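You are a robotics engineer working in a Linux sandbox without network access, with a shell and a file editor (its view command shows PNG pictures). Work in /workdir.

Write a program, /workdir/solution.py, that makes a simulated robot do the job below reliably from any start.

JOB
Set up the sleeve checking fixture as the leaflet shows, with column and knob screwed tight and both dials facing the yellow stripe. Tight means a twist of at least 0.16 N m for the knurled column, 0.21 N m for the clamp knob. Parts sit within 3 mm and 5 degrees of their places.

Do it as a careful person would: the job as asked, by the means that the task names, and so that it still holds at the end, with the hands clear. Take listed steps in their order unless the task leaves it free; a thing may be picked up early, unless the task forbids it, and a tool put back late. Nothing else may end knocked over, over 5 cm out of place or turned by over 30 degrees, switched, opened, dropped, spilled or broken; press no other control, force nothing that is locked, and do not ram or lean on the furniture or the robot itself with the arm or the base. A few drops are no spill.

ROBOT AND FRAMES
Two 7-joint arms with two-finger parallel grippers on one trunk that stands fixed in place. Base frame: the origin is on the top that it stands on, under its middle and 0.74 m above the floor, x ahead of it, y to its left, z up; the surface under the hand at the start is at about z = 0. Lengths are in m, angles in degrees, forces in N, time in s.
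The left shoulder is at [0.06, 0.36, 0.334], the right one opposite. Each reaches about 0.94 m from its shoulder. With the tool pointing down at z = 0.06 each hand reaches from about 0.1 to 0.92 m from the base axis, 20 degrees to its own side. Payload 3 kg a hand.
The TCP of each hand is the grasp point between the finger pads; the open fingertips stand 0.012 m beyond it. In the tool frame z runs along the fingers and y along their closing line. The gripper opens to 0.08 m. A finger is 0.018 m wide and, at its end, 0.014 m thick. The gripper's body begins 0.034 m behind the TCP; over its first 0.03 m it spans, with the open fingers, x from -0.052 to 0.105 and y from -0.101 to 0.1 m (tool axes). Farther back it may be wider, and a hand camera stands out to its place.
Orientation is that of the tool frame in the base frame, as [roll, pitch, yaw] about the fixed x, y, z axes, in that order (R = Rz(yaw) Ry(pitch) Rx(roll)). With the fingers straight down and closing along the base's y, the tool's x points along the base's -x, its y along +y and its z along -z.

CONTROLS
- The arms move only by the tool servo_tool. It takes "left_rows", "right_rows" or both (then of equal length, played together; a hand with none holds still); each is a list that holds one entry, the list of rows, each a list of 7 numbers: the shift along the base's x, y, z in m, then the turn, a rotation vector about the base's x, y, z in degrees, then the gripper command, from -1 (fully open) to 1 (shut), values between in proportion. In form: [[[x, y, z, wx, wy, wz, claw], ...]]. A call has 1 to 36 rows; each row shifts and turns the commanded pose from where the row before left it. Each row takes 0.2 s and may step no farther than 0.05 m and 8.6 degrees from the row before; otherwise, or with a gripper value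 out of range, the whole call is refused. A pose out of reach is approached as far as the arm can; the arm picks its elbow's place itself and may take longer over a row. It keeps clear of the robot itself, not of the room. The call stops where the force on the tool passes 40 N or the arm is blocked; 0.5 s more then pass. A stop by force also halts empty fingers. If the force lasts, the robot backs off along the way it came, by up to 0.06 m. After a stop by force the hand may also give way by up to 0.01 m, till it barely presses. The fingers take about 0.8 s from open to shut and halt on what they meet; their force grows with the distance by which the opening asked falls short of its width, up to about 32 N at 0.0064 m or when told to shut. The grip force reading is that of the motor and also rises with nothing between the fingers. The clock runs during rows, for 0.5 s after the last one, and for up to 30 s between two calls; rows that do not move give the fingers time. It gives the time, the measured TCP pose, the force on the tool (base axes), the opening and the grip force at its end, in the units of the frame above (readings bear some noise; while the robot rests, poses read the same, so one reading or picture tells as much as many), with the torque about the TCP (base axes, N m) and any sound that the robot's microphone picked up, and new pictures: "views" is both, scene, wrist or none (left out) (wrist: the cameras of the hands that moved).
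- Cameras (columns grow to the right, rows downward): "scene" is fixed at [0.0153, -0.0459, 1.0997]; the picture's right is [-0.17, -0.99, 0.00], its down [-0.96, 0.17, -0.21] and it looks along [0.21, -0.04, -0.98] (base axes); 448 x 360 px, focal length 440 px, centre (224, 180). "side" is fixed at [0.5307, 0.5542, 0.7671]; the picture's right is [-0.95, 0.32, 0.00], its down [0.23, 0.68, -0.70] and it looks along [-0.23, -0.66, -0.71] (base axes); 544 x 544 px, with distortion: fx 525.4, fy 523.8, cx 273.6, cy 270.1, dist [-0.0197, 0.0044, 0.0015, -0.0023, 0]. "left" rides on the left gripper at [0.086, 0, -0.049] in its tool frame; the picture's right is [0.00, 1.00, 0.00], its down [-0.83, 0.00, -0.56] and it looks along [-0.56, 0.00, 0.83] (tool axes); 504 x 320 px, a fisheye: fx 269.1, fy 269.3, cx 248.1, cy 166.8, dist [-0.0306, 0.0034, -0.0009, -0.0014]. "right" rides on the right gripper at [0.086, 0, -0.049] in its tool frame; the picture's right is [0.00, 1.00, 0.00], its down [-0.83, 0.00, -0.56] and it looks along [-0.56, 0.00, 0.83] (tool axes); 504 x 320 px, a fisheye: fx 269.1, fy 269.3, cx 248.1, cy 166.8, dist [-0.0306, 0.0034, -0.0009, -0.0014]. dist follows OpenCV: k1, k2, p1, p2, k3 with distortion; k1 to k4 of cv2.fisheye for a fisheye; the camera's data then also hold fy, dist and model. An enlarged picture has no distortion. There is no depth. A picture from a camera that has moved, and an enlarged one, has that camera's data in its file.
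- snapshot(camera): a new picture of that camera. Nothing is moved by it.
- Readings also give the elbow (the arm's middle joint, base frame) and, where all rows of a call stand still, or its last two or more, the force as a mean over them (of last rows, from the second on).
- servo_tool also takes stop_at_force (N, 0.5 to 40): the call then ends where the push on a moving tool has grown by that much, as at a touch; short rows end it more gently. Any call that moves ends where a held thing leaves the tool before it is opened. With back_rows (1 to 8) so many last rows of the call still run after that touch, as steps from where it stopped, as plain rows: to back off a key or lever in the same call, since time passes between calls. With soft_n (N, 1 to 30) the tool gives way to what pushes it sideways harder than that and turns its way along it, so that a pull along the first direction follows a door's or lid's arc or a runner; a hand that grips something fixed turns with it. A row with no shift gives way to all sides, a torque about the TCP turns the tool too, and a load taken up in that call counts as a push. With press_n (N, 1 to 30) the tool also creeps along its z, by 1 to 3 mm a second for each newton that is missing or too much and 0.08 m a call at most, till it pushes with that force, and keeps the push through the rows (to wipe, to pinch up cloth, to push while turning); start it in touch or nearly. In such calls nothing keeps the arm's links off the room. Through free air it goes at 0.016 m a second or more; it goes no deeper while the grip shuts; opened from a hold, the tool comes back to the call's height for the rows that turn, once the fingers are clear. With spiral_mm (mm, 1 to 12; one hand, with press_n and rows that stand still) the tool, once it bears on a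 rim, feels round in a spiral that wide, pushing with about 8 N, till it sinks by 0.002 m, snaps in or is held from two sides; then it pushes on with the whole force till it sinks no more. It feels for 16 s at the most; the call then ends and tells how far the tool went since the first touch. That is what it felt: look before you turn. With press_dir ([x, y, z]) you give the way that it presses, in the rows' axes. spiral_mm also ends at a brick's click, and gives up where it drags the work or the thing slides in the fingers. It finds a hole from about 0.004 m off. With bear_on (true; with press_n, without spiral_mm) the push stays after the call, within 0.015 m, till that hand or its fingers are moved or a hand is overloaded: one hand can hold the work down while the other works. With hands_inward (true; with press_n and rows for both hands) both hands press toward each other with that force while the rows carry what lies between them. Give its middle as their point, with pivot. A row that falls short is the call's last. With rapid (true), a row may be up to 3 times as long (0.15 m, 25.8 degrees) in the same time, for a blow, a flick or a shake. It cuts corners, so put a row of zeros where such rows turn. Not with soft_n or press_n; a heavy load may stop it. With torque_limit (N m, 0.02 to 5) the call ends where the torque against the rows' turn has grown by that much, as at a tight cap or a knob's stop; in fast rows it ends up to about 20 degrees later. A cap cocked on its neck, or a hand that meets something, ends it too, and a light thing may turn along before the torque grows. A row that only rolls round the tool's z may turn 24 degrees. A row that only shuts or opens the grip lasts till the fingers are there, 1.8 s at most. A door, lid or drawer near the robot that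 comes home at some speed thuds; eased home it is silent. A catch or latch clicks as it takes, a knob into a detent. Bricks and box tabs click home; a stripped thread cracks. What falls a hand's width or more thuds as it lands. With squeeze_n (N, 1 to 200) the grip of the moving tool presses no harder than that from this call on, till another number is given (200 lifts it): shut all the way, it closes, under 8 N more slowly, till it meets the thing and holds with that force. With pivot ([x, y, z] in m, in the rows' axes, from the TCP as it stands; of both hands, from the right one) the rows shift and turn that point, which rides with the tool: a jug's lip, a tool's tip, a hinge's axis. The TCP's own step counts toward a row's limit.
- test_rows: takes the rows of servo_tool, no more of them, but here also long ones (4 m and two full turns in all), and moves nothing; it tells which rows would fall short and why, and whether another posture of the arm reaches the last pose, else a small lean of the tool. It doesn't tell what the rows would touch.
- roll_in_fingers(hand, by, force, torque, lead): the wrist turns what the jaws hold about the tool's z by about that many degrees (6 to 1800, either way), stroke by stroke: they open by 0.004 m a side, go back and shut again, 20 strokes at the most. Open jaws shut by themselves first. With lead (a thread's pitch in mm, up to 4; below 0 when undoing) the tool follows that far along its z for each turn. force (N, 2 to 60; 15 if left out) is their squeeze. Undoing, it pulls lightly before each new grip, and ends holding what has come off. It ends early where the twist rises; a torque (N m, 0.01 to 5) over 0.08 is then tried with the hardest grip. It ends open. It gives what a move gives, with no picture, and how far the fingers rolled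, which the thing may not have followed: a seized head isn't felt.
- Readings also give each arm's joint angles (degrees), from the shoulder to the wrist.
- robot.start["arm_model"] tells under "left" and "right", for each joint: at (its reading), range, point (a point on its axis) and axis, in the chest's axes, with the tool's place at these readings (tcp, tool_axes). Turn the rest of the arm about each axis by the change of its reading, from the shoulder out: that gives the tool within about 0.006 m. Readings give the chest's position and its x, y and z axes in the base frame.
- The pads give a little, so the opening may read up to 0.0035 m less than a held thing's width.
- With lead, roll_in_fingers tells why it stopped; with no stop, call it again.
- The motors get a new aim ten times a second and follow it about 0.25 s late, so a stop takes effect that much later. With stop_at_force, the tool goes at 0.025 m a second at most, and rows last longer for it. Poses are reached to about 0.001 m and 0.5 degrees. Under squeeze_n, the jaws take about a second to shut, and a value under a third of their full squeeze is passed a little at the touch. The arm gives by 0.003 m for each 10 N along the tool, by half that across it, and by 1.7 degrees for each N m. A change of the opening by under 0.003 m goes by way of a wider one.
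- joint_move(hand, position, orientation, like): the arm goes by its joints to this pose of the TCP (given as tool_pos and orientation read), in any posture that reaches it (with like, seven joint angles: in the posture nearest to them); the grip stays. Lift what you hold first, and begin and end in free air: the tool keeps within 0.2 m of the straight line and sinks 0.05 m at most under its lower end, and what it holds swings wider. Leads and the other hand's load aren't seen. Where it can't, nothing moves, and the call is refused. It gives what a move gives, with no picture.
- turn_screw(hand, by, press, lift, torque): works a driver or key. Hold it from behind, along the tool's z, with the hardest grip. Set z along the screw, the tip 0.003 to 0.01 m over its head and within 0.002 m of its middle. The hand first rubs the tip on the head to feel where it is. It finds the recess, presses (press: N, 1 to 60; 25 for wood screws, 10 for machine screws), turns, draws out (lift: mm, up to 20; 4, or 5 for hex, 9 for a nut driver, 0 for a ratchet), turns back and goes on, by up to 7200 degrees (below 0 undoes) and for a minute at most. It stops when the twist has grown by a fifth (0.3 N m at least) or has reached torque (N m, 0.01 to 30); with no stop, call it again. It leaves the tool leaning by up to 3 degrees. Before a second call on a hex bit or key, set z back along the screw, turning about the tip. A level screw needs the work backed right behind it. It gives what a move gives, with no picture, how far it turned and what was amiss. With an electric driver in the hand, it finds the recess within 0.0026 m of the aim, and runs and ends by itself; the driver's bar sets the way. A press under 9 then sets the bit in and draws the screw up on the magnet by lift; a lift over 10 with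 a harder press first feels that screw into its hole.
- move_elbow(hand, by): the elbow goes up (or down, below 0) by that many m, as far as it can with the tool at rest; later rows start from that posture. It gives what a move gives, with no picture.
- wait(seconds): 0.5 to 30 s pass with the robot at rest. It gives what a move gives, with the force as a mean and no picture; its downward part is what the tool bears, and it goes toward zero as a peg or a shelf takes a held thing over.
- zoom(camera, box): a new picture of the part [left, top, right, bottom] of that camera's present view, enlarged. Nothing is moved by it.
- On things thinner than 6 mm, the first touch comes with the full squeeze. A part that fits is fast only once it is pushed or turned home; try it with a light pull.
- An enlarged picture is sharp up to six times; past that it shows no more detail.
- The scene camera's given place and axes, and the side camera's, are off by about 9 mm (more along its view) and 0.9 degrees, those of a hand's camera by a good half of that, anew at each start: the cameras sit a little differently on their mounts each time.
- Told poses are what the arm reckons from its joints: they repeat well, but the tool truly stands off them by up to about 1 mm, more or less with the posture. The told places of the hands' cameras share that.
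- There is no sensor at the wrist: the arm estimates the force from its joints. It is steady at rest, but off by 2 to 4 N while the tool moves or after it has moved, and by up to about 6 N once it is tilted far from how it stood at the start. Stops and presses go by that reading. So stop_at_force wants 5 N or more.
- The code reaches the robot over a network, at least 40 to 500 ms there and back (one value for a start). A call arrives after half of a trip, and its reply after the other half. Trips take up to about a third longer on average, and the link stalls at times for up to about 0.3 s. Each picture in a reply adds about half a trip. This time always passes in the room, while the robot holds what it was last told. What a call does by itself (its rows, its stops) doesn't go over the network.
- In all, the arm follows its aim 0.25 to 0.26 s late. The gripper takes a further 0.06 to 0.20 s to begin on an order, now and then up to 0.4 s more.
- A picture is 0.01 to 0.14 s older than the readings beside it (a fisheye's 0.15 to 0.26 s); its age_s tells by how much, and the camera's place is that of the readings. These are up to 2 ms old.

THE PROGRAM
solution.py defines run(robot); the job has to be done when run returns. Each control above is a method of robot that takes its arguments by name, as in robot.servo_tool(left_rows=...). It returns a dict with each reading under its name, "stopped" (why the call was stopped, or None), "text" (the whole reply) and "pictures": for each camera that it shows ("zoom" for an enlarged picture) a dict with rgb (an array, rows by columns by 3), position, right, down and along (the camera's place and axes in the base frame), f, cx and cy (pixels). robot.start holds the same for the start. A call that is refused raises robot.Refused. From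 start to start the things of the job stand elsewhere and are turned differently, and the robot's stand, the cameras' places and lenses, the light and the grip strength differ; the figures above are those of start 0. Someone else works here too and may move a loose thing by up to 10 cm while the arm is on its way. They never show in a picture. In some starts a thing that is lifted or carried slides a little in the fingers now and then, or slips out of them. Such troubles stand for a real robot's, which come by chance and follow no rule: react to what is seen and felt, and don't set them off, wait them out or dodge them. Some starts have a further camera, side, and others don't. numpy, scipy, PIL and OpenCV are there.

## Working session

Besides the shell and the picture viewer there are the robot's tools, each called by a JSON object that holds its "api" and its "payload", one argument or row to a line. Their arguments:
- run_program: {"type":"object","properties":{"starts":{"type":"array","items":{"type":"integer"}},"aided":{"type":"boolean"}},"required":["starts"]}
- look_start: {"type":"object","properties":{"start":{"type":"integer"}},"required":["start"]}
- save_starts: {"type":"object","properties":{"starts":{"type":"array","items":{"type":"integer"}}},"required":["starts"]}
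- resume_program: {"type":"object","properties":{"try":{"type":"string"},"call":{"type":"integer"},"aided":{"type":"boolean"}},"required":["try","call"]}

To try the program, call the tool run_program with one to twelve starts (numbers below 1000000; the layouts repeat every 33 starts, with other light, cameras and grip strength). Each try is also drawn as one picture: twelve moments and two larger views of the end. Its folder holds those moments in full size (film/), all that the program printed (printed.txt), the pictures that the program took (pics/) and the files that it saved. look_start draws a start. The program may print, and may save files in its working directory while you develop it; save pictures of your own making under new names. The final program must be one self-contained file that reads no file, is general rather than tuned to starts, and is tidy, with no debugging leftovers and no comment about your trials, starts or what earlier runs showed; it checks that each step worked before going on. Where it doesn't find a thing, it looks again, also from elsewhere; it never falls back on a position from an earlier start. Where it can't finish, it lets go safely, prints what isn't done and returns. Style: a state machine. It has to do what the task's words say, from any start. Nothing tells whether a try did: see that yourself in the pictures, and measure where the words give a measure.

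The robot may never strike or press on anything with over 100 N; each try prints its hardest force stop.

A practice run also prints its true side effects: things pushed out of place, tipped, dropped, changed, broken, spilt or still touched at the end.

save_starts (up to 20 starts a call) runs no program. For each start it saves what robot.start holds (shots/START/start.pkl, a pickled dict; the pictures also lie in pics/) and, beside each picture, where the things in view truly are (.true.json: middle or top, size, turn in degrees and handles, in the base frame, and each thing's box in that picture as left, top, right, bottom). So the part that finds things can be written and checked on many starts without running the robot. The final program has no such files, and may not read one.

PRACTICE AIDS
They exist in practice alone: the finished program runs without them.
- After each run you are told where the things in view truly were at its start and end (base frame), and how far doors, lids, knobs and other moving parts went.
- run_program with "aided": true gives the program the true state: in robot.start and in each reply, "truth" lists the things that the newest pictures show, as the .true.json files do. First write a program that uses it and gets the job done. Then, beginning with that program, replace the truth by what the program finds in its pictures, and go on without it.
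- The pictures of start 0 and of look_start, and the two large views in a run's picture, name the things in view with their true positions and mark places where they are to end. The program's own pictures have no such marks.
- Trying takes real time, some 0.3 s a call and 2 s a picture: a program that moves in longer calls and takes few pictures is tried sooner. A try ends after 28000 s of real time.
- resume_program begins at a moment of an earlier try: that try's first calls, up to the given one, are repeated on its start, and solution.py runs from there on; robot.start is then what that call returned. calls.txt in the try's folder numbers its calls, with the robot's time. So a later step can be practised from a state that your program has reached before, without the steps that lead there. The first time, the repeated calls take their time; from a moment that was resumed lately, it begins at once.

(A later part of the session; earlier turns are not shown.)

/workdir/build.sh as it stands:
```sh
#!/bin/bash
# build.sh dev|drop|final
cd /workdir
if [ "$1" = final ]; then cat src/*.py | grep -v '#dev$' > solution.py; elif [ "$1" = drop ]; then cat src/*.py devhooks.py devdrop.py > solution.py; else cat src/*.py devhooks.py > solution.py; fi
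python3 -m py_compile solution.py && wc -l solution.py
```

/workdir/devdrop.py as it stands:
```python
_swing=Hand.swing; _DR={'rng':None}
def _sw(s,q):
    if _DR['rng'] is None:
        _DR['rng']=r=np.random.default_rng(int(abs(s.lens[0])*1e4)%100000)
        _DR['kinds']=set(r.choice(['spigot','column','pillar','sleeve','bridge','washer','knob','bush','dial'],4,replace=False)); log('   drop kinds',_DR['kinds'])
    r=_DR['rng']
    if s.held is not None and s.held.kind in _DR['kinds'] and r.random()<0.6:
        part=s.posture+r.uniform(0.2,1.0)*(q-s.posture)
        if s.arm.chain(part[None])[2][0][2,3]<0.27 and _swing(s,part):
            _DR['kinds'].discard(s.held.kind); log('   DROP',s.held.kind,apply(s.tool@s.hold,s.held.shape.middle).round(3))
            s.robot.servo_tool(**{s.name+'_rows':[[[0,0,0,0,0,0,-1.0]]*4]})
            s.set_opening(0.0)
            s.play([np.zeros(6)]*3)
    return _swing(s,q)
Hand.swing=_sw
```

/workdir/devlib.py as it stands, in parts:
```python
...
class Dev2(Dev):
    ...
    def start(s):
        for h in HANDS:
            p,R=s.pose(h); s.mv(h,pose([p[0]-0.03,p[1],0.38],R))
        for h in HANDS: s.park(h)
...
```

View /workdir/tmp/end050.png

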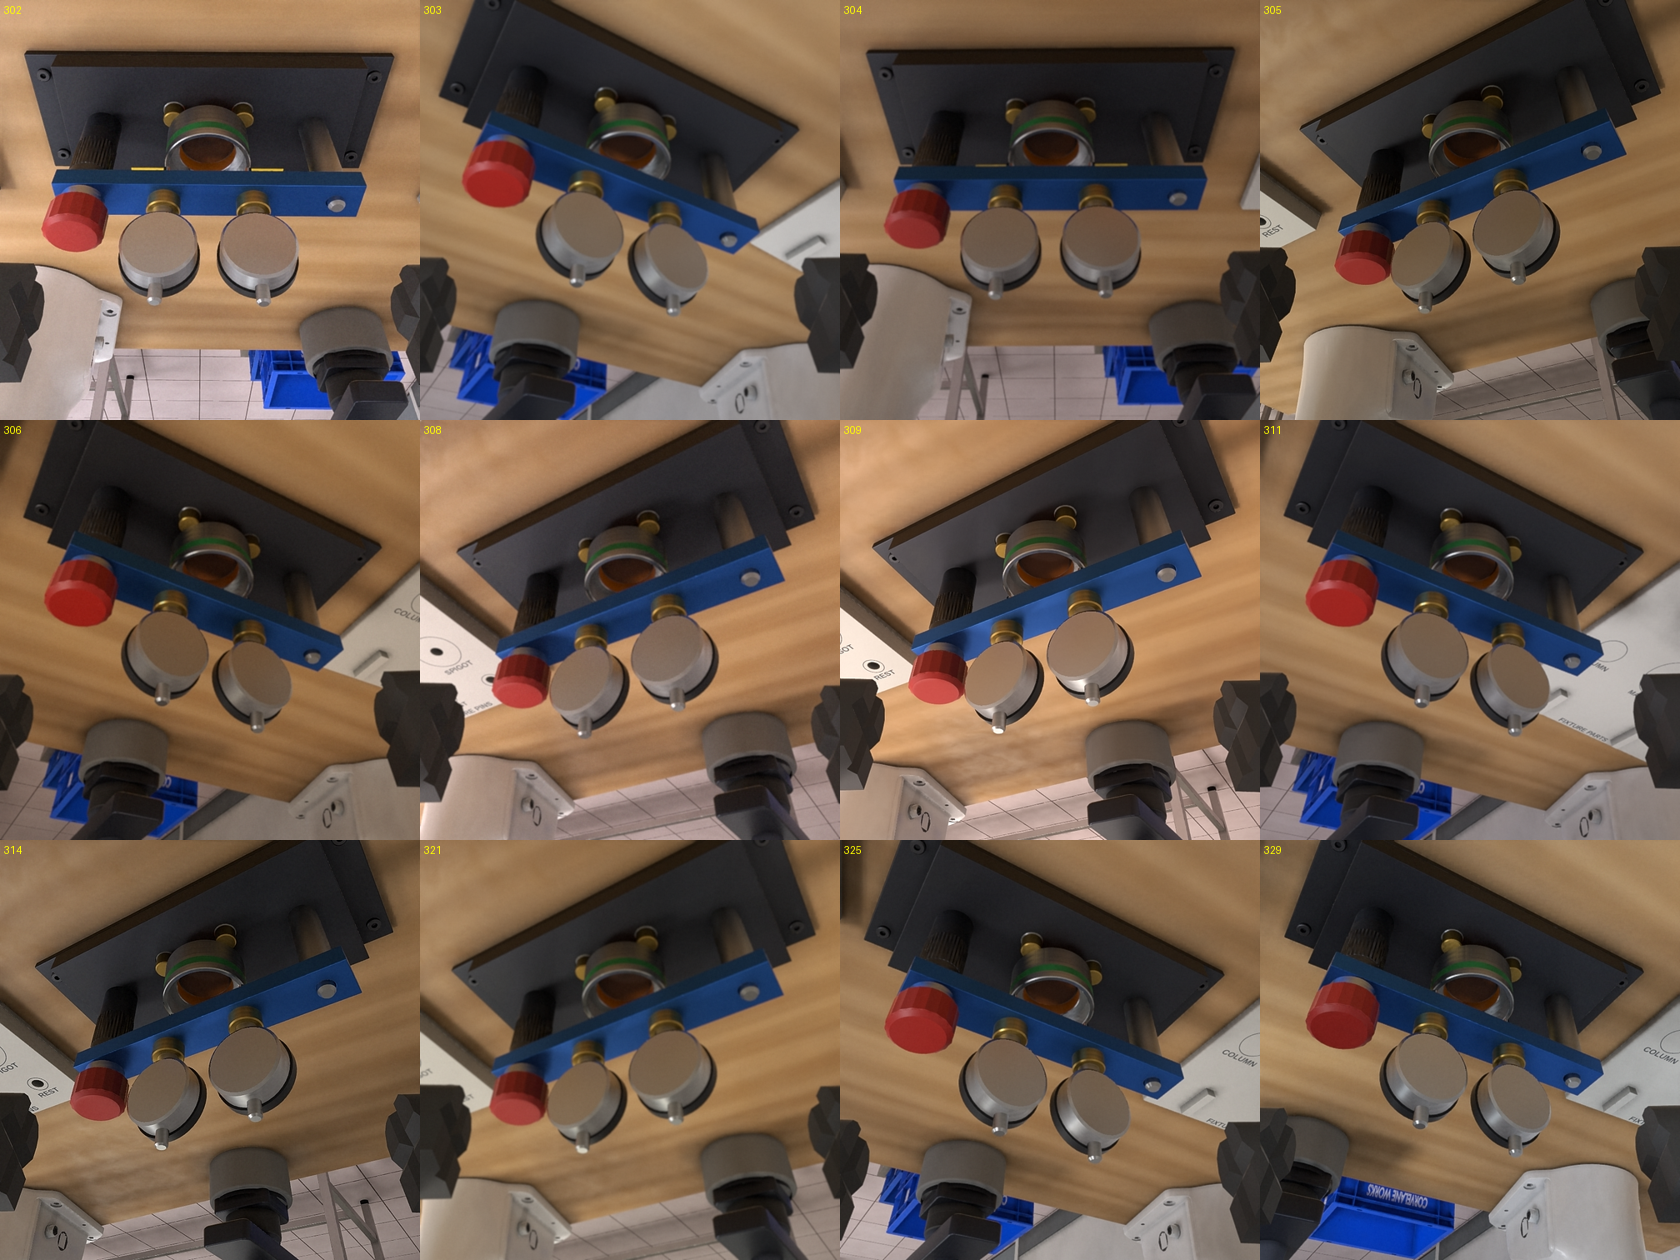

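View /workdir/tmp/leaf.png

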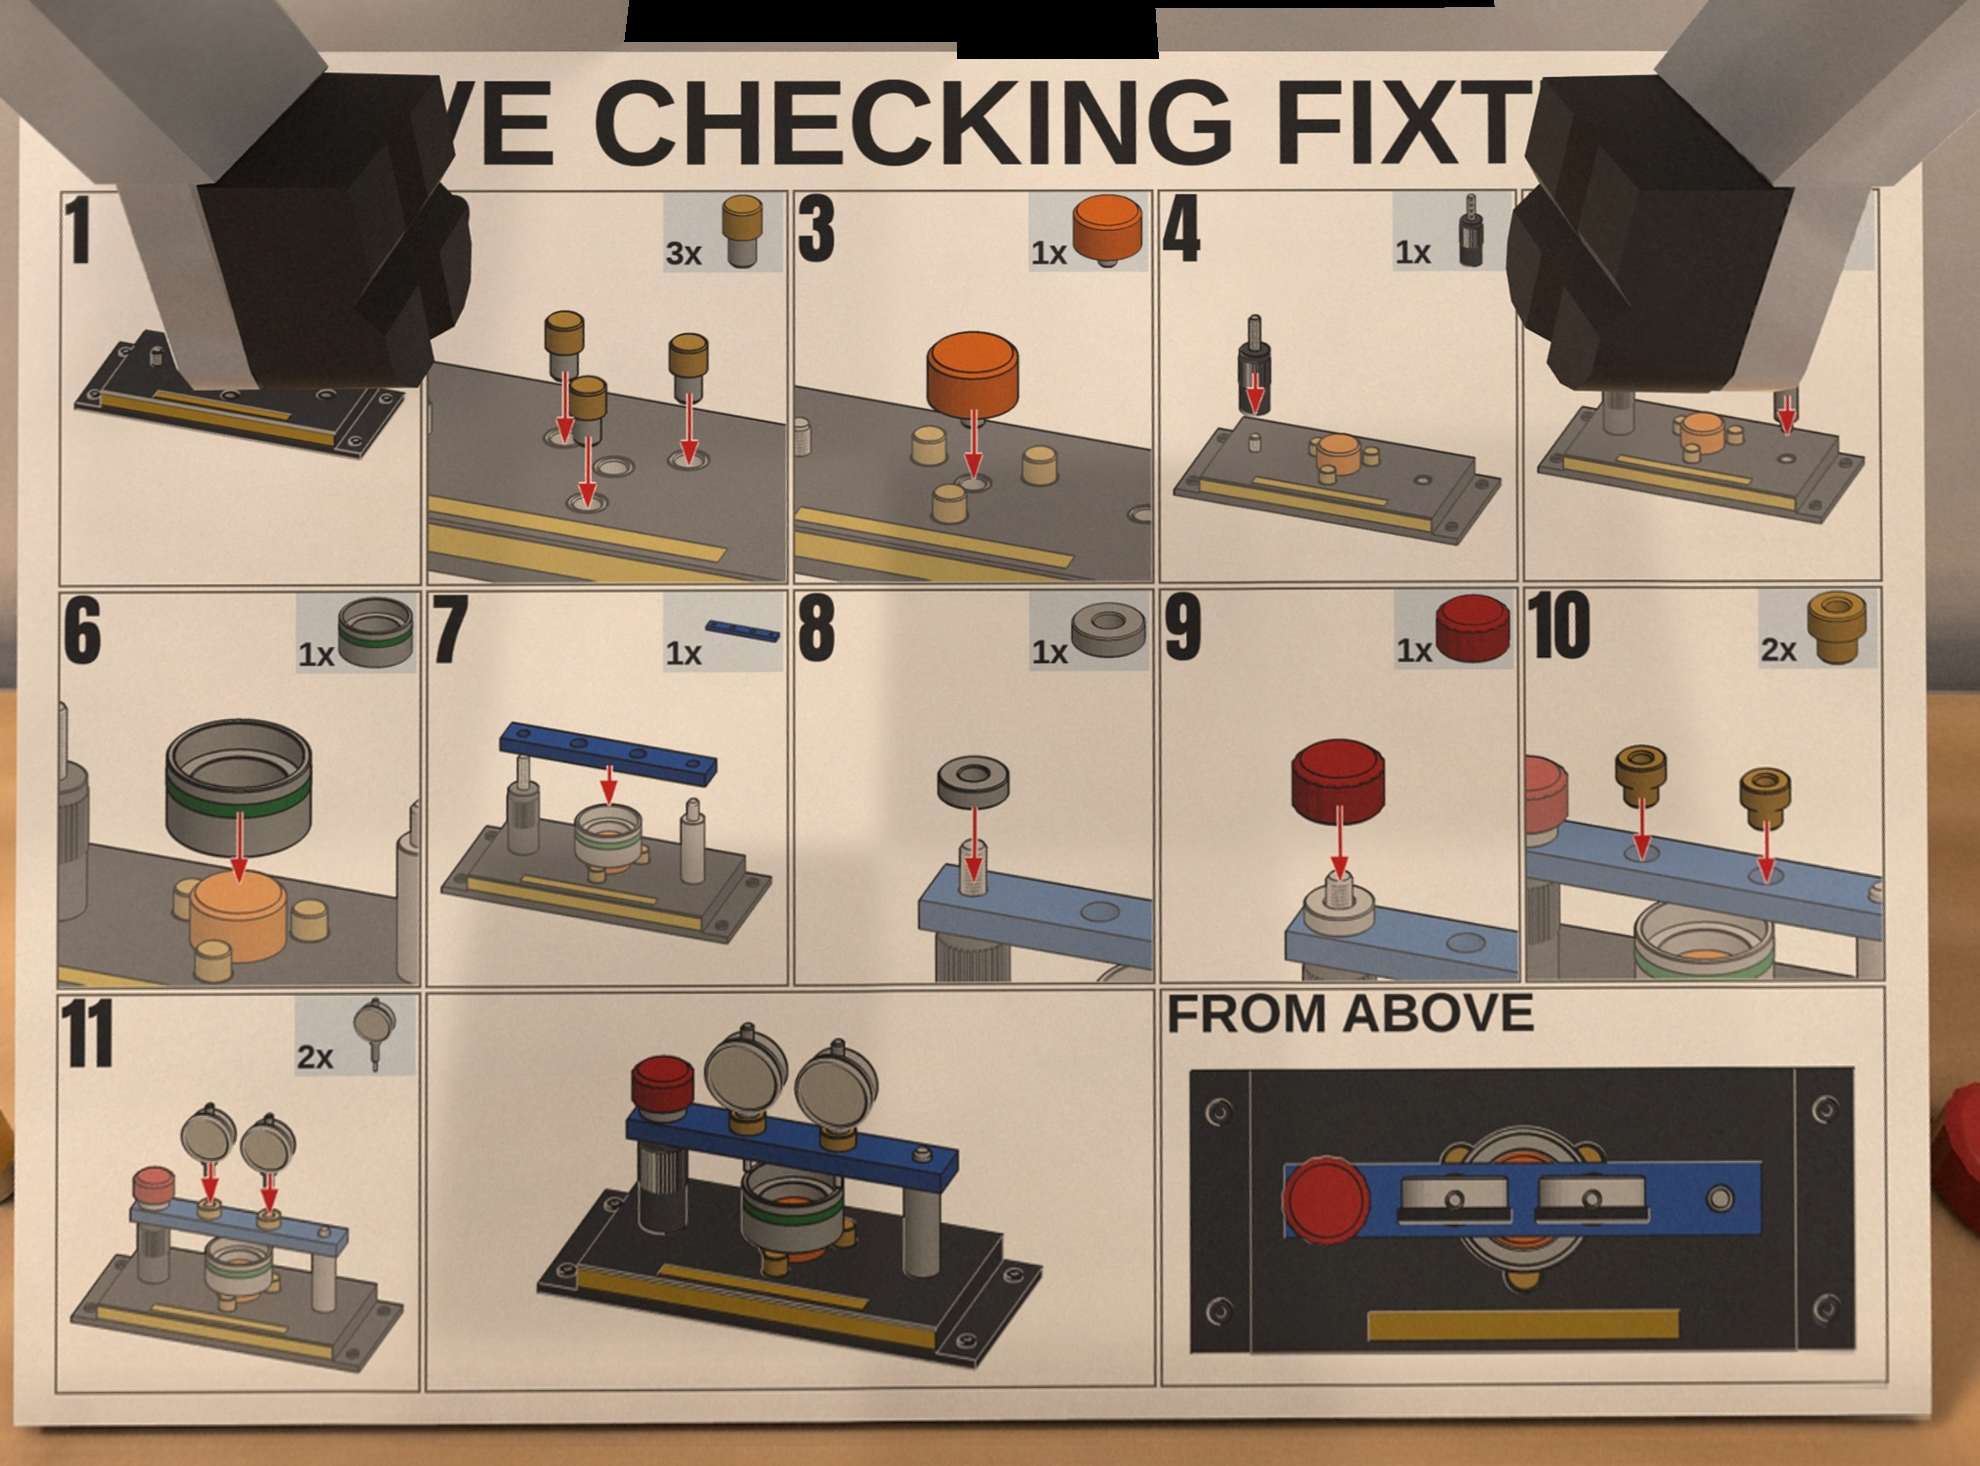

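```bash
cd /workdir && head -5 runs/050_start303/calls.txt | cut -c1-300; for d in runs/050_start*; do echo $d $(grep -ci "left the tool" $d/calls.txt) $(grep -ci "thud" $d/calls.txt) $(grep -ci "crack" $d/calls.txt) $(grep -c "roll_in_fingers" $d/calls.txt); done; grep -n "def tighten" -A28 src/f_hand.py; grep -n "torque_limit" runs/050_start303/calls.txt | cut -c1-400 | head
```

```text
1 1.3 s servo_tool
2 2.3 s servo_tool
3 3.7 s servo_tool
4 4.9 s servo_tool
5 6.4 s joint_move
runs/050_start302 0 0 0 7
runs/050_start303 0 0 0 7
runs/050_start304 0 0 0 7
runs/050_start305 0 0 0 7
runs/050_start306 0 0 0 7
runs/050_start308 0 0 0 7
runs/050_start309 0 0 0 7
runs/050_start311 0 0 0 7
runs/050_start314 0 0 0 7
runs/050_start321 0 0 0 7
runs/050_start325 0 0 0 7
runs/050_start329 0 0 0 7
108:    def tighten(self):
109-        """Grips what stands between the open fingers and turns it on as hard as they can; returns the twist it bore."""
110-        opening, lacking = self.opening, 110 - self.arm.roll_left(self.posture)
111-        if lacking > 0:
112-            self.slide(self.tool @ pose(rotation=turn(Z, -lacking)), twist=20)
113-        self.set_opening(0.0, squeeze_n=200)
114-        self.play([np.r_[0, 0, 0, 0, 0, -4]] * 12)
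115-        loaded = self.twists(14)
116-        self.set_opening(opening)
117-        idle = self.twists(8)
118-        log('    tighten', round(np.mean(sorted(loaded)[-6:]) - np.mean(idle), 2), loaded, idle)  #dev
119-        return np.mean(sorted(loaded)[-6:]) - np.mean(idle)
120-
121-    def swing(self, q):
122-        """Goes to a posture by the joints or, if that is refused and the way is short, by the tool. Else False."""
123-        goal = self.arm.chain(q[None])[2][0]
124-        orientation = Rotation.from_matrix(goal[:3, :3]).as_euler("xyz", degrees=True)
125-        try:
126-            stopped = self.call("joint_move", hand=self.name, position=goal[:3, 3].tolist(),
127-                                orientation=orientation.tolist(), like=np.degrees(q).tolist())["stopped"]
128-        except self.robot.Refused:
129-            if np.abs(q - self.posture).max() > 0.4:
130-                return False
131-            stopped = self.slide(goal, stop_at_force=20)
132-        if stopped or not self.at(goal, 10 * MM, 5):
133-            raise Setback(f"the {self.name} arm did not arrive: {stopped}")
134-        return True
135-
136-    def carried_balls(self):
```

```bash
cd /workdir && cp solution.py bak/solution_050_final.py && python3 - <<'E'
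s=open('devdrop.py').read()
s=s.replace("np.random.default_rng(int(abs(s.lens[0])*1e4)%100000)","np.random.default_rng(int(np.abs(s.robot.start['pictures']['scene']['rgb'].astype(int)).sum())%1000003)")
s=s.replace("r.choice(['spigot','column','pillar','sleeve','bridge','washer','knob','bush','dial'],4,replace=False)","r.choice(['button','column','pillar','sleeve','washer','bush','bridge','knob'],3,replace=False,p=[.1,.16,.16,.16,.14,.14,.07,.07])")
s+='''
_run2=run
def run(robot):
    _run2(robot)
    raise RuntimeError("test build with deliberate drops, not for delivery")
'''
open('devdrop.py','w').write(s)
E
./build.sh drop && cat src/j_plan.py
```

```text
2940 solution.py


# ---------------------------------------------------------------- planning a move of a part

HOVER_HEIGHT = 0.128
STAND_OFF = 45 * MM
TILTS = (0, 10, 20, 30, 36, 42, 48, 54, 60, 66, 72, 80, 90, 105, 120, 128, 135, 143, 152, 160, 180)

# Where a part may be gripped: width in mm, turns of the hand from straight above, the greatest tilt about the
# closing line, heights or points between the pads in mm, and an extra cost
FROM_ABOVE = [np.eye(3)]
GRIP_SPOTS = {
    "button": [(14, FROM_ABOVE, 180, (18.5, 21.5), 0)],
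    "spigot": [(37.2, FROM_ABOVE, 180, (23.5, 29), 0)],
    "column": [(26, FROM_ABOVE, 135, (52, 40, 25), 0)],
    "pillar": [(20, FROM_ABOVE, 135, (62, 48, 35), 0)],
    "sleeve": [(56, FROM_ABOVE, 180, (15, 22), 0)],
    "washer": [(26, FROM_ABOVE, 90, (4.5, 6.8), 0)],
    "knob": [(33, FROM_ABOVE, 180, (9.5, 13.5), 0)],
    "bush": [(20, FROM_ABOVE, 180, (15.5, 18), 0)],
    "bridge": [*((28, [turn(Z, 90)], 48, [(0, y, 6), (0, y, 9.5)], abs(y) / 9) for y in (0, 14, -14, 36, -36, 56, -56)),
               (12, [turn(Y, 90) @ turn(Z, 90)], 20, [(7, y, 6) for y in (0, 12, -12, 45, -45)], 2)],
    "dial": [(44, [turn(Z, 0), turn(Z, 180)], 135, (DIAL_CENTRE,), 0),
             (18, [turn(Z, 90), turn(Z, 270)], 60, (DIAL_CENTRE + 8,), 0)],
}

# The points of the pads that may meet the part, as x and z of the tool in mm
PAD_POINTS = [(x, z) for x in (0, -4, 4) for z in (3, 6.5, 9)]
PAD_POINTS_STRAIGHT, PAD_POINTS_TILTED = [(0, 5), (0, 8), (0, 9.6)], [(-6.5, 9.8), (6.5, 9.8)]

# The tilts at which a part may be let go on the table so that it comes to stand or to lie
RESTING_TILTS = {"button": (0, 90, 105, 120), "spigot": (0, 90, 102, 112), "column": (0, 90), "pillar": (0, 90),
                 "sleeve": (0, 15, 30, 90, 100, 108), "washer": (0, 20, 40), "knob": (0, 15, 30, 90, 102, 112),
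                 "bush": (0, 12, 90, 105, 115), "bridge": (0, 60), "dial": (90, 75)}


@dataclass(eq=False)
class Grip:
    """A way to hold a part: the tool's pose in the part's frame, and its tilt from the part's axis."""
    tool: np.ndarray
    width: float
    tilt: float
    cost: float


def grip_families(kind):
    """The grips of a part in families of one direction each, the best families first."""
    families = []
    for width, rotations, most, spots, extra in GRIP_SPOTS[kind]:
        tilts = {sign * tilt for tilt in TILTS if tilt <= most for sign in (-1, 1)}
        points = [MM * (spot * Z if np.isscalar(spot) else np.array(spot)) for spot in spots]
        for rotation, tilt in itertools.product(rotations, tilts):
            direction = rotation @ turn(Y, tilt) @ TOOL_DOWN
            on_pad = PAD_POINTS + (PAD_POINTS_TILTED if tilt else PAD_POINTS_STRAIGHT)
            cost = extra + (5 + abs(tilt) / 15 if tilt else 0)
            family = [Grip(pose(point, direction) @ pose(-MM * np.array([x, 0, z])), width * MM, tilt,
                           cost + 1.2 * rank + abs(x) * (0.15 if tilt else 0.6) + 0.035 * (z - 3) ** 2)
                      for rank, point in enumerate(points) for x, z in on_pad]
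            families.append(sorted(family, key=lambda grip: grip.cost))
    return sorted(families, key=lambda family: family[0].cost)


GRIPS = {kind: grip_families(kind) for kind in GRIP_SPOTS}


def equivalents(kind, T):
    """The poses in which the part fills the same room in the same way."""
    if kind == "dial":
        return T[None]
    if kind == "bridge":
        return np.concatenate([T @ SPINS[::12], T @ flipped(kind) @ SPINS[::12]])
    T = pose(T[:3, 3], axes(T[:3, 2], Z + 0.01 * X))
    return np.concatenate([T @ SPINS, T @ flipped(kind) @ SPINS]) if kind == "washer" else T @ SPINS


@cache
def hand_skin(opening):
    """Points on the hand, corners and edges mostly first, and the distance that each is to keep."""
    parts = [(solid, 5 * MM, 1.5 * MM) for solid in fingers(opening)] + [(solid, 9 * MM, 3.5 * MM) for solid in PALM]
    rows = []
    for solid, spacing, margin in parts:
        points = solid.skin(spacing)
        faces = (np.abs(solid.local(points).T) > solid.half - 1e-9).sum(axis=1)
        rows.append(np.column_stack([points, np.full(len(points), margin), 0.15 ** faces * (faces < 3)]))
    skin = np.vstack(rows)
    skin = skin[clearance(PALM, skin[:, None, :3]) > -1 * MM]
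    skin = skin[np.argsort(skin[:, 4] * np.random.default_rng(0).random(len(skin)))]
    return skin[:, :3], skin[:, 3]


def raised(poses, height):
    poses = np.array(poses)
    poses[..., 2, 3] += height
    return poses


def backed_off(tools, by=STAND_OFF):
    return tools @ pose(-by * Z)


def hovering(tools, balls=HAND_BALLS, least=0.03):
    """The poses above these in which the hand clears all that stands about on the table."""
    lowest = (tools[..., 2, :3] @ balls[:, :3].T - balls[:, 3]).min(axis=-1) + tools[..., 2, 3]
    return raised(tools, np.maximum(HOVER_HEIGHT - lowest, least))


def gaps_of_hand(solids, tools, opening):
    """How much room the hand has to spare at each tool pose, up to 6 mm."""
    points, margins = hand_skin(round(opening, 4))
    gaps = clearance(solids, apply_all(tools, points[:150]), margins[:150], 6 * MM)
    if (gaps > 0).any():
        gaps[gaps > 0] = clearance(solids, apply_all(tools[gaps > 0], points), margins, 6 * MM)
    return gaps


def tightness(solids, tools, opening, way_out):
    """A cost for how near the hand comes to the solids at these tool poses and leaving them; infinite if too near."""
    costs = np.where(gaps_of_hand(solids, tools, opening) > 0, 0.0, np.inf)
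    for by in (6 * MM, 20 * MM):
        free = np.isfinite(costs)
        if free.any():
            gaps = gaps_of_hand(solids, way_out(tools[free], by), opening)
            costs[free] += np.where(gaps > 0, (1 - gaps / (6 * MM)) ** 2, np.inf)
    return costs


def stances(hand, paths, obstacles):
    """For paths of tool poses that end in free air: the best posture at that end, and its cost."""
    q, costs = hand.arm.postures(paths[0])
    count, ways = costs.shape
    q, costs = q.reshape(-1, 7), (costs + hand.reluctance(paths[0])[:, None]).ravel()
    for stage, tools in enumerate(paths):
        live = np.flatnonzero(np.isfinite(costs))
        if len(live) and stage:
            moved, reached = hand.arm.solve(tools[live // ways], q[live], 14, 0.05)
            costs[live] += np.where(reached & (np.abs(moved - q[live]).max(axis=1) < 0.9), hand.arm.strain(moved),
                                    np.inf) / len(paths)
            q[live] = moved
        if len(live):
            room = clearance(obstacles, *hand.arm.balls(q[live], HAND_BALLS[:None if tools is paths[-1] else 0]))
            costs[live] += np.where(room > 8 * MM, 40 * np.maximum(0, 0.03 - room), np.inf)
    best = costs.reshape(count, ways).argmin(axis=1) + ways * np.arange(count)
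    return q[best], costs[best]


@dataclass
class Site:
    """Where a part is taken or left: its possible poses there, and what else is about."""
    shape: Shape
    poses: np.ndarray
    solids: list
    taking: bool = False
    depth: float = 0.0
    drop: float = 0.0
    costs: np.ndarray | float = 0.0
    known: dict = field(default_factory=dict)

    def path(self, tools, grip):
        """From these poses of the tool out to free air."""
        if self.taking:
            return [tools, backed_off(tools), hovering(backed_off(tools))]
        return [tools, hovering(tools, loaded_hand(self.shape, inverse(grip.tool)), self.depth + 0.03)]

    def has_room(self, family):
        """For each pose, whether some grip of the family may have room here."""
        if family[0] not in self.known:
            tools = raised(self.poses @ np.array([grip.tool for grip in family])[:, None], self.drop)
            points, margins = hand_skin(round(family[0].width + 5 * MM, 4))
            room = tools[..., 2, 2] < (-0.3 if self.taking else 0.1)
            room &= (tools[..., 2, :3] @ points.T - margins).min(axis=-1) + tools[..., 2, 3] > 0
            if room.any():
                room[room] = clearance(self.solids, apply_all(tools[room], points[:150]), margins[:150], MM) > 0
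            self.known[family[0]] = room.any(axis=0)
        return self.known[family[0]]

    def reach(self, hand, family, obstacles):
        """For each pose, the cost of the arm's reaching it with a grip of this family."""
        if (hand, family[0]) not in self.known:
            costs, live = np.full(len(self.poses), np.inf), self.has_room(family)
            if live.any():
                costs[live] = stances(hand, self.path(self.poses[live] @ family[0].tool, family[0]), obstacles)[1]
            self.known[hand, family[0]] = costs + self.costs
        return self.known[hand, family[0]]

    def best_way(self, grip, costs):
        """The cost, the tool's pose and the opening of the best way to work here with this grip."""
        best = (np.inf, None, None)
        ways = ([(0.0, slack, cost) for slack, cost in ((8 * MM, 0), (4.5 * MM, 1), (2.5 * MM, 2.5))] if self.taking
                else [(drop, 3 * MM, 600 * drop) for drop in np.arange(0, self.drop + 0.1 * MM, 1.5 * MM)])
        for drop, slack, cost in ways:
            live = np.flatnonzero(costs + cost < best[0])
            if len(live):
                tools = raised(self.poses[live] @ grip.tool, drop)
                totals = costs[live] + cost + tightness(self.solids, tools, grip.width + 2 * slack,
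                                                        backed_off if self.taking else raised)
                if totals.min() < best[0]:
                    best = totals.min(), tools[totals.argmin()], grip.width + 2 * slack
        return best


@dataclass
class Move:
    """A planned move: the tool's poses at the taking and the leaving, and the opening on the way in."""
    hand: Hand
    grip: Grip
    taking: np.ndarray
    opening: float
    target: Site
    leaving: np.ndarray
    cost: float
    failures: int = 0


def in_contact(thing, T, others, heights, slack):
    """The other parts that this one, at pose T, would run into on its way straight up."""
    points = apply(T, thing.shape.skin) + np.array(heights)[:, None, None] * Z
    return [other for other in others if other is not thing and clearance(other.solids(), points).min() < slack]


def taking_site(cell, thing, ignoring=()):
    return Site(thing.shape, equivalents(thing.kind, thing.pose), cell.solids(but=ignoring) + cell.bounds(), True)


def arm_manages(move, source, obstacles):
    """Whether the arm can follow both ends of the move with this very grip, and get from one to the other."""
    hand, grip = move.hand, move.grip
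    (start, one), (goal, other) = (stances(hand, site.path(tool[None], grip), obstacles)
                                   for site, tool in ((source, move.taking), (move.target, move.leaving)))
    carried = loaded_hand(source.shape, inverse(grip.tool))
    return np.isfinite(one + other).all() and Wayfinder(hand, start[0], goal[0], obstacles + [CLUTTER], carried).route()


def plan_move(cell, thing, source, target, families=None, ignoring=()):
    """The best way to take the thing from the source to the target with one grip, or None."""
    obstacles = {hand: cell.obstacles(hand, but=[thing, *ignoring]) for hand in cell.hands}
    best, least = None, np.inf
    for family, hand in itertools.product(families or GRIPS[thing.kind], cell.hands):
        if least < 1.2 * family[0].cost + 2:
            break
        if not (source.has_room(family).any() and target.has_room(family).any()):
            continue
        from_costs = source.reach(hand, family, obstacles[hand]) + 0.7 * cell.is_parked(hand)
        if not np.isfinite(from_costs).any():
            continue
        to_costs = target.reach(hand, family, obstacles[hand])
        for grip in family:
            if grip.cost + from_costs.min() + to_costs.min() < least:
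                from_cost, taking, opening = source.best_way(grip, from_costs)
                cost, leaving, _ = target.best_way(grip, to_costs + from_cost + grip.cost)
                move = Move(hand, grip, taking, opening, target, leaving, cost)
                if cost < least and arm_manages(move, source, obstacles[hand]):
                    best, least = move, cost
    return best


def free_spots(cell, thing, hands):
    """Bare places on the table with room round them, the handiest first; chance varies the choice a little."""
    spots = np.array([(x, y, 0.004) for x in np.arange(0.16, 0.56, 0.02) for y in np.arange(-0.6, 0.61, 0.02)])
    spots = spots[[cell.on_table(spot, thing.shape.radius + 0.05) for spot in spots]]
    solids = [solid for solid in cell.solids(but=[thing]) if solid is not TABLE]
    room = clearance(solids, spots[:, None], thing.shape.radius, 0.1)
    from_feet = {hand: np.linalg.norm(spots - hand.arm.points[0] * [1, 1, 0], axis=1) for hand in cell.hands}
    costs = (np.linalg.norm(spots - thing.middle, axis=1) - 8 * room
             + 4 * np.maximum(0, 0.38 - np.min(list(from_feet.values()), axis=0))
             + 8 * np.maximum(0, np.min([from_feet[hand] for hand in hands], axis=0) - 0.62))
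    chosen = []
    for k in np.argsort(costs + cell.hands[0].random.uniform(0, 0.15, len(costs))):
        if room[k] > 0.012 and len(chosen) < 3 and all(distance(spots[k], other) > 0.1 for other in chosen):
            chosen.append(spots[k] * [1, 1, 0])
    return chosen


def rise(shape, rotation):
    """How high a part's middle is when it touches the table so turned."""
    return -((shape.skin - shape.middle) @ rotation[2]).min()


def poses_on_table(shape, spot, rotations):
    return np.concatenate([pose(spot + rise(shape, R) * Z) @ SPINS @ pose(-R @ shape.middle, R) for R in rotations])


def either_side(tilt):
    return [turn(Y, tilt), turn(Y, -tilt)] if tilt else [np.eye(3)]


def costs_of_lying(cell, thing, spot, solids):
    """For each way to lie at a spot: how far from along its axis the part can then be gripped, and how awkwardly."""
    site = Site(thing.shape, poses_on_table(thing.shape, spot, either_side(90)), solids, True)
    costs = np.full(len(site.poses), 40.0)
    families = (family for family in GRIPS[thing.kind] if site.has_room(family).any())
    for family, hand in itertools.product(itertools.islice(families, 4), cell.hands):
        reach = site.reach(hand, family, cell.obstacles(hand, but=[thing]))
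        costs = np.minimum(costs, reach + abs(family[0].tilt) / 3)
    if thing.kind != "dial":
        costs = np.minimum(costs, np.roll(costs.reshape(2, -1)[::-1], len(SPINS) // 2, axis=1).ravel())
    return costs


def resting_sites(cell, thing, hands, as_held=None):
    """Sites at which the part may be left on the table: standing before lying, flat before leaning.

    Last come those for the given tool pose and hold, with the hand tipped so that the part has least far to topple.
    """
    shape, on_its_head = thing.shape, angle(thing.pose[:3, 2], Z) > 135
    spots, solids = free_spots(cell, thing, hands), cell.solids(but=[thing]) + cell.bounds()
    tilts = [tilt for tilt in RESTING_TILTS[thing.kind] if tilt <= 90 or on_its_head]
    tall = np.ptp(shape.skin[:, 2]) > 0.02
    for tilt, spot in itertools.product([tilt for tilt in tilts if tilt < 45], spots):
        yield Site(shape, poses_on_table(shape, spot, either_side(tilt)), solids,
                   drop=(1.5 if tall and not tilt else 6) * MM)
    if max(tilts) > 45:
        rated = sorted(((costs_of_lying(cell, thing, spot, solids), spot) for spot in spots), key=lambda v: v[0].min())
        for tilt, (costs, spot) in itertools.product([tilt for tilt in tilts if tilt > 45], rated):
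            yield Site(shape, poses_on_table(shape, spot, either_side(tilt)), solids, drop=6 * MM,
                       costs=costs - costs.min())
    if as_held:
        tool, hold = (T[:3, :3] for T in as_held)
        tipped = {degrees: tool @ turn(Y, degrees) @ hold for degrees in range(-60, 61, 15)}
        order = sorted(tipped, key=lambda degrees: rise(shape, tipped[degrees]) + 0.1 * MM * abs(degrees))
        for degrees, spot in itertools.product(order, spots):
            poses = poses_on_table(shape, spot, [tipped[degrees]])
            yield Site(shape, poses, solids, drop=6 * MM, costs=2 * (1 + poses[:, 0, 2]))


def plan_setting_down(cell, thing):
    source = taking_site(cell, thing)
    moves = (plan_move(cell, thing, source, target) for target in resting_sites(cell, thing, cell.hands))
    return next(filter(None, moves), None) or plan_makeshift(cell, thing)


def pinch_lines(shape):
    """The ways to pinch a solid of a part: the closing line's turn, the width, and the limits of the point pinched."""
    for solid in shape.solids:
        insets = 1.5 * MM + Z * np.clip(solid.half - 7 * MM, 0, 2.5 * MM)
        (x, y, z), widths = solid.half - insets, 2 * solid.half
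        yield solid, turn(Z, 90), widths[0], (0, -y * (not solid.round), -z), (0, y * (not solid.round), z)
        low, high = ((0.75 * x, 0, 0), (x, 0, 0)) if solid.round else ((-x, -y, 0), (x, y, 0))
        yield solid, turn(X, 90), widths[2], low, high


def makeshift_grips(cell, thing, solid, line, width, low, high):
    """Finds by trial pinches of this kind for which the hand has room; each with its tool pose and opening.

    A trial holds the point pinched, the spin about the solid's axis, the tilt about the closing line, two small
    turns off that line which the part gives way to, the point of the pad, and the play beside each finger.
    """
    least = np.r_[low, -np.pi * solid.round, -np.pi, -0.26, -0.26, -7.5 * MM, 0, 2.5 * MM]
    most = np.r_[high, np.pi * solid.round, np.pi, 0.26, 0.26, 7.5 * MM, 10.5 * MM, 9 * MM]
    points, margins = hand_skin(round(width, 4))
    outward = np.outer(np.sign(points[:, 1]) * (margins == margins.min()), Y)
    solids, random = cell.solids() + cell.bounds(), cell.hands[0].random

    def tools(trials, skewed=True):
        spin, tilt, skew = (Rotation.from_rotvec(trials[:, columns] @ np.array(about)).as_matrix()
                            for columns, about in (([3], [Z]), ([4], [Y]), ([5, 6], [skewed * X, skewed * Z])))
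        T = np.tile(np.eye(4), (len(trials), 1, 1))
        T[:, :3, :3] = spin @ line @ tilt @ skew
        T[:, :3, 3] = (spin @ trials[:, :3, None] - T[:, :3, :3:2] @ trials[:, 7:9, None])[..., 0]
        return solid.pose @ T

    def rate(trials, count):
        """The room to spare, and a cost for an unsure hold."""
        T = thing.pose @ tools(trials)
        skin = apply_all(T, points[:count] + trials[:, 9, None, None] * outward[:count])
        leeway = np.max([np.minimum(0.2 * hand.arm.roughly_in_reach(T), hand.room_by_stands(skin[:, :200]) - 0.2 * MM)
                         for hand in cell.hands], axis=0)
        gaps = np.min([clearance(solids, skin, margins[:count], 2.5 * MM), -0.05 * (T[:, 2, 2] + 0.3), leeway], axis=0)
        off_middle = np.linalg.norm(apply(solid.pose, trials[:, :3]) - thing.shape.middle, axis=1)
        return gaps, (100 * np.abs(trials[:, 7]) + 200 * np.maximum(trials[:, 8] - 6 * MM, 0) + 25 * off_middle
                      + 3 * np.hypot(trials[:, 5], trials[:, 6]) - 800 * gaps - 2000 * np.minimum(gaps, 0))

    trials = random.uniform(least, most, (3000, len(least)))
    trials = trials[np.argsort(rate(trials, 150)[1])[:60]]
    gaps, costs = rate(trials, 500)
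    for stride in np.geomspace(0.25, 0.02, 70):
        steps = stride * random.normal(size=trials.shape) * (random.random(trials.shape) < 0.4)
        tried = np.clip(trials + steps * np.minimum(most - least, 1.0), least, most)
        new_gaps, new_costs = rate(tried, 500)
        better = new_costs < costs
        trials[better], gaps[better], costs[better] = tried[better], new_gaps[better], new_costs[better]
        worst, good = costs.argmax(), random.choice(np.argsort(costs)[:12])
        if gaps[worst] < 0:
            trials[worst], gaps[worst], costs[worst] = trials[good], gaps[good], costs[good]
    return [(Grip(tool, width, 0.0, cost), thing.pose @ taking, width + 2 * trial[9]) for trial, tool, taking, gap, cost
            in zip(trials, tools(trials, False), tools(trials), *rate(trials, None)) if gap > 0]


def plan_makeshift(cell, thing):
    """A move that gets a part out of a tight place by whatever can be pinched of it, or None."""
    source, options = taking_site(cell, thing), []
    obstacles = {hand: cell.obstacles(hand, but=[thing]) for hand in cell.hands}
    found = [option for pinch in pinch_lines(thing.shape) if 7.5 * MM < pinch[2] < 60 * MM
             for option in makeshift_grips(cell, thing, *pinch)]
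    for hand in cell.hands if found else ():
        reach = stances(hand, source.path(np.array([option[1] for option in found]), None), obstacles[hand])[1]
        options += [(cost + grip.cost, hand, grip, taking, opening) for cost, (grip, taking, opening)
                    in zip(reach, found) if np.isfinite(cost)]
    for cost, hand, grip, taking, opening in sorted(options, key=lambda option: option[0])[:12]:
        way_in = np.array([backed_off(taking, by) for by in (6 * MM, 20 * MM)])
        if gaps_of_hand(source.solids, way_in, opening).min() > -MM:
            for target in resting_sites(cell, thing, [hand], (taking, inverse(grip.tool))):
                leaving = target.best_way(grip, target.reach(hand, [grip], obstacles[hand]))[1]
                move = Move(hand, grip, taking, opening, target, leaving, cost)
                if leaving is not None and arm_manages(move, source, obstacles[hand]):
                    return move
    return None


def dragging_path(starts, ends):
    """From the ends of drags back to their starts, and out to free air."""
    return [ends, starts, backed_off(raised(starts, 5 * MM)), hovering(backed_off(starts))]


def plan_dragging(cell, thing):
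    """A move that sets the shut fingertips on a part and draws it out into the open, or None."""
    skin = apply(thing.pose, thing.shape.skin)
    top = skin[skin[:, 2] > skin[:, 2].max() - 1.5 * MM].mean(axis=0)
    solids = [solid for solid in cell.solids(but=[thing]) + cell.bounds() if solid is not TABLE]
    ways = [span * MM * heading(degrees) for span in (20, 30, 40) for degrees in range(0, 360, 15)]
    ways = [way for way in ways if cell.on_table(top + way, thing.shape.radius + 0.02)
            and clearance(solids, skin + np.linspace(way / 4, way, 4)[:, None] + 3 * MM * Z).min() > 1.5 * MM]
    ways.sort(key=lambda way: -clearance(solids, (top + way + 0.06 * Z)[None], 0, 0.2))
    leans = [turn(Y, tilt) @ TOOL_DOWN for tilt in range(-66, 67, 2)]
    tips = MM * np.array([(-9 * np.sign(R[2, 0].round(3)), 0, 12) for R in leans])
    tools = np.concatenate([pose(top) @ SPINS @ pose(-R @ tip, R) for R, tip in zip(leans, tips)])
    for way in ways[:4]:
        ends = pose(way) @ tools
        tight = sum(tightness(solids + [TABLE], raised(each, -2 * MM), 0.0, raised) for each in (tools, ends))
        free, moves = np.isfinite(tight), []
        for hand in cell.hands if free.any() else ():
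            path = dragging_path(tools[free], ends[free])
            costs = (tight[free] + stances(hand, path, cell.obstacles(hand, but=[thing]))[1]
                     + hand.reluctance(tools[free]) + 4 * tools[free, 2, 2])
            k = costs.argmin()
            moves += [Move(hand, None, tools[free][k], 0.0, None, ends[free][k], costs[k])] * bool(costs[k] < np.inf)
        if moves:
            return min(moves, key=lambda move: move.cost)
    return None


def plan_leaving(cell, hand, site):
    """The tool's pose for leaving the held part at this site, held as it now is, or None."""
    grip = Grip(inverse(hand.hold), hand.held_width, 0.0, 0.0)
    turns = np.linalg.norm(rotation_vector((site.poses @ grip.tool)[:, :3, :3] @ hand.tool[:3, :3].T), axis=1)
    return site.best_way(grip, site.reach(hand, [grip], cell.obstacles(hand)) + 3 * turns)[1]


def plan_turning(cell, dial, facing):
    """The best way to grip a standing dial by its faces and turn it on the spot to this rotation, or None."""
    source = taking_site(cell, dial)
    others = cell.solids(but=[dial])
    short_way = np.degrees(rotation_vector(facing @ dial.pose[:3, :3].T)[2])
    long_way = short_way - 360 * np.sign(short_way)
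    families = [family for family in GRIPS["dial"] if family[0].width < 0.03 and family[0].tilt == 0]
    moves = []
    for hand, family, degrees in itertools.product(cell.hands, families, (short_way, long_way)):
        for grip in family[:6]:
            tools = np.array([dial.pose @ pose(rotation=turn(Z, part * degrees)) @ grip.tool
                              for part in np.linspace(1, 0, 9)])
            path = [*tools[:-1, None], *source.path(tools[-1:], grip)]
            cost = stances(hand, path, cell.obstacles(hand))[1]
            cost += tightness(others, tools, grip.width + 6 * MM, raised).max()
            cost, taking, opening = source.best_way(grip, cost + grip.cost + abs(degrees) / 90 + cell.is_parked(hand))
            if taking is not None:
                moves.append((Move(hand, grip, taking, opening, source, tools[0], cost), path, degrees))
                break
    return min(moves, key=lambda option: option[0].cost, default=None)
```

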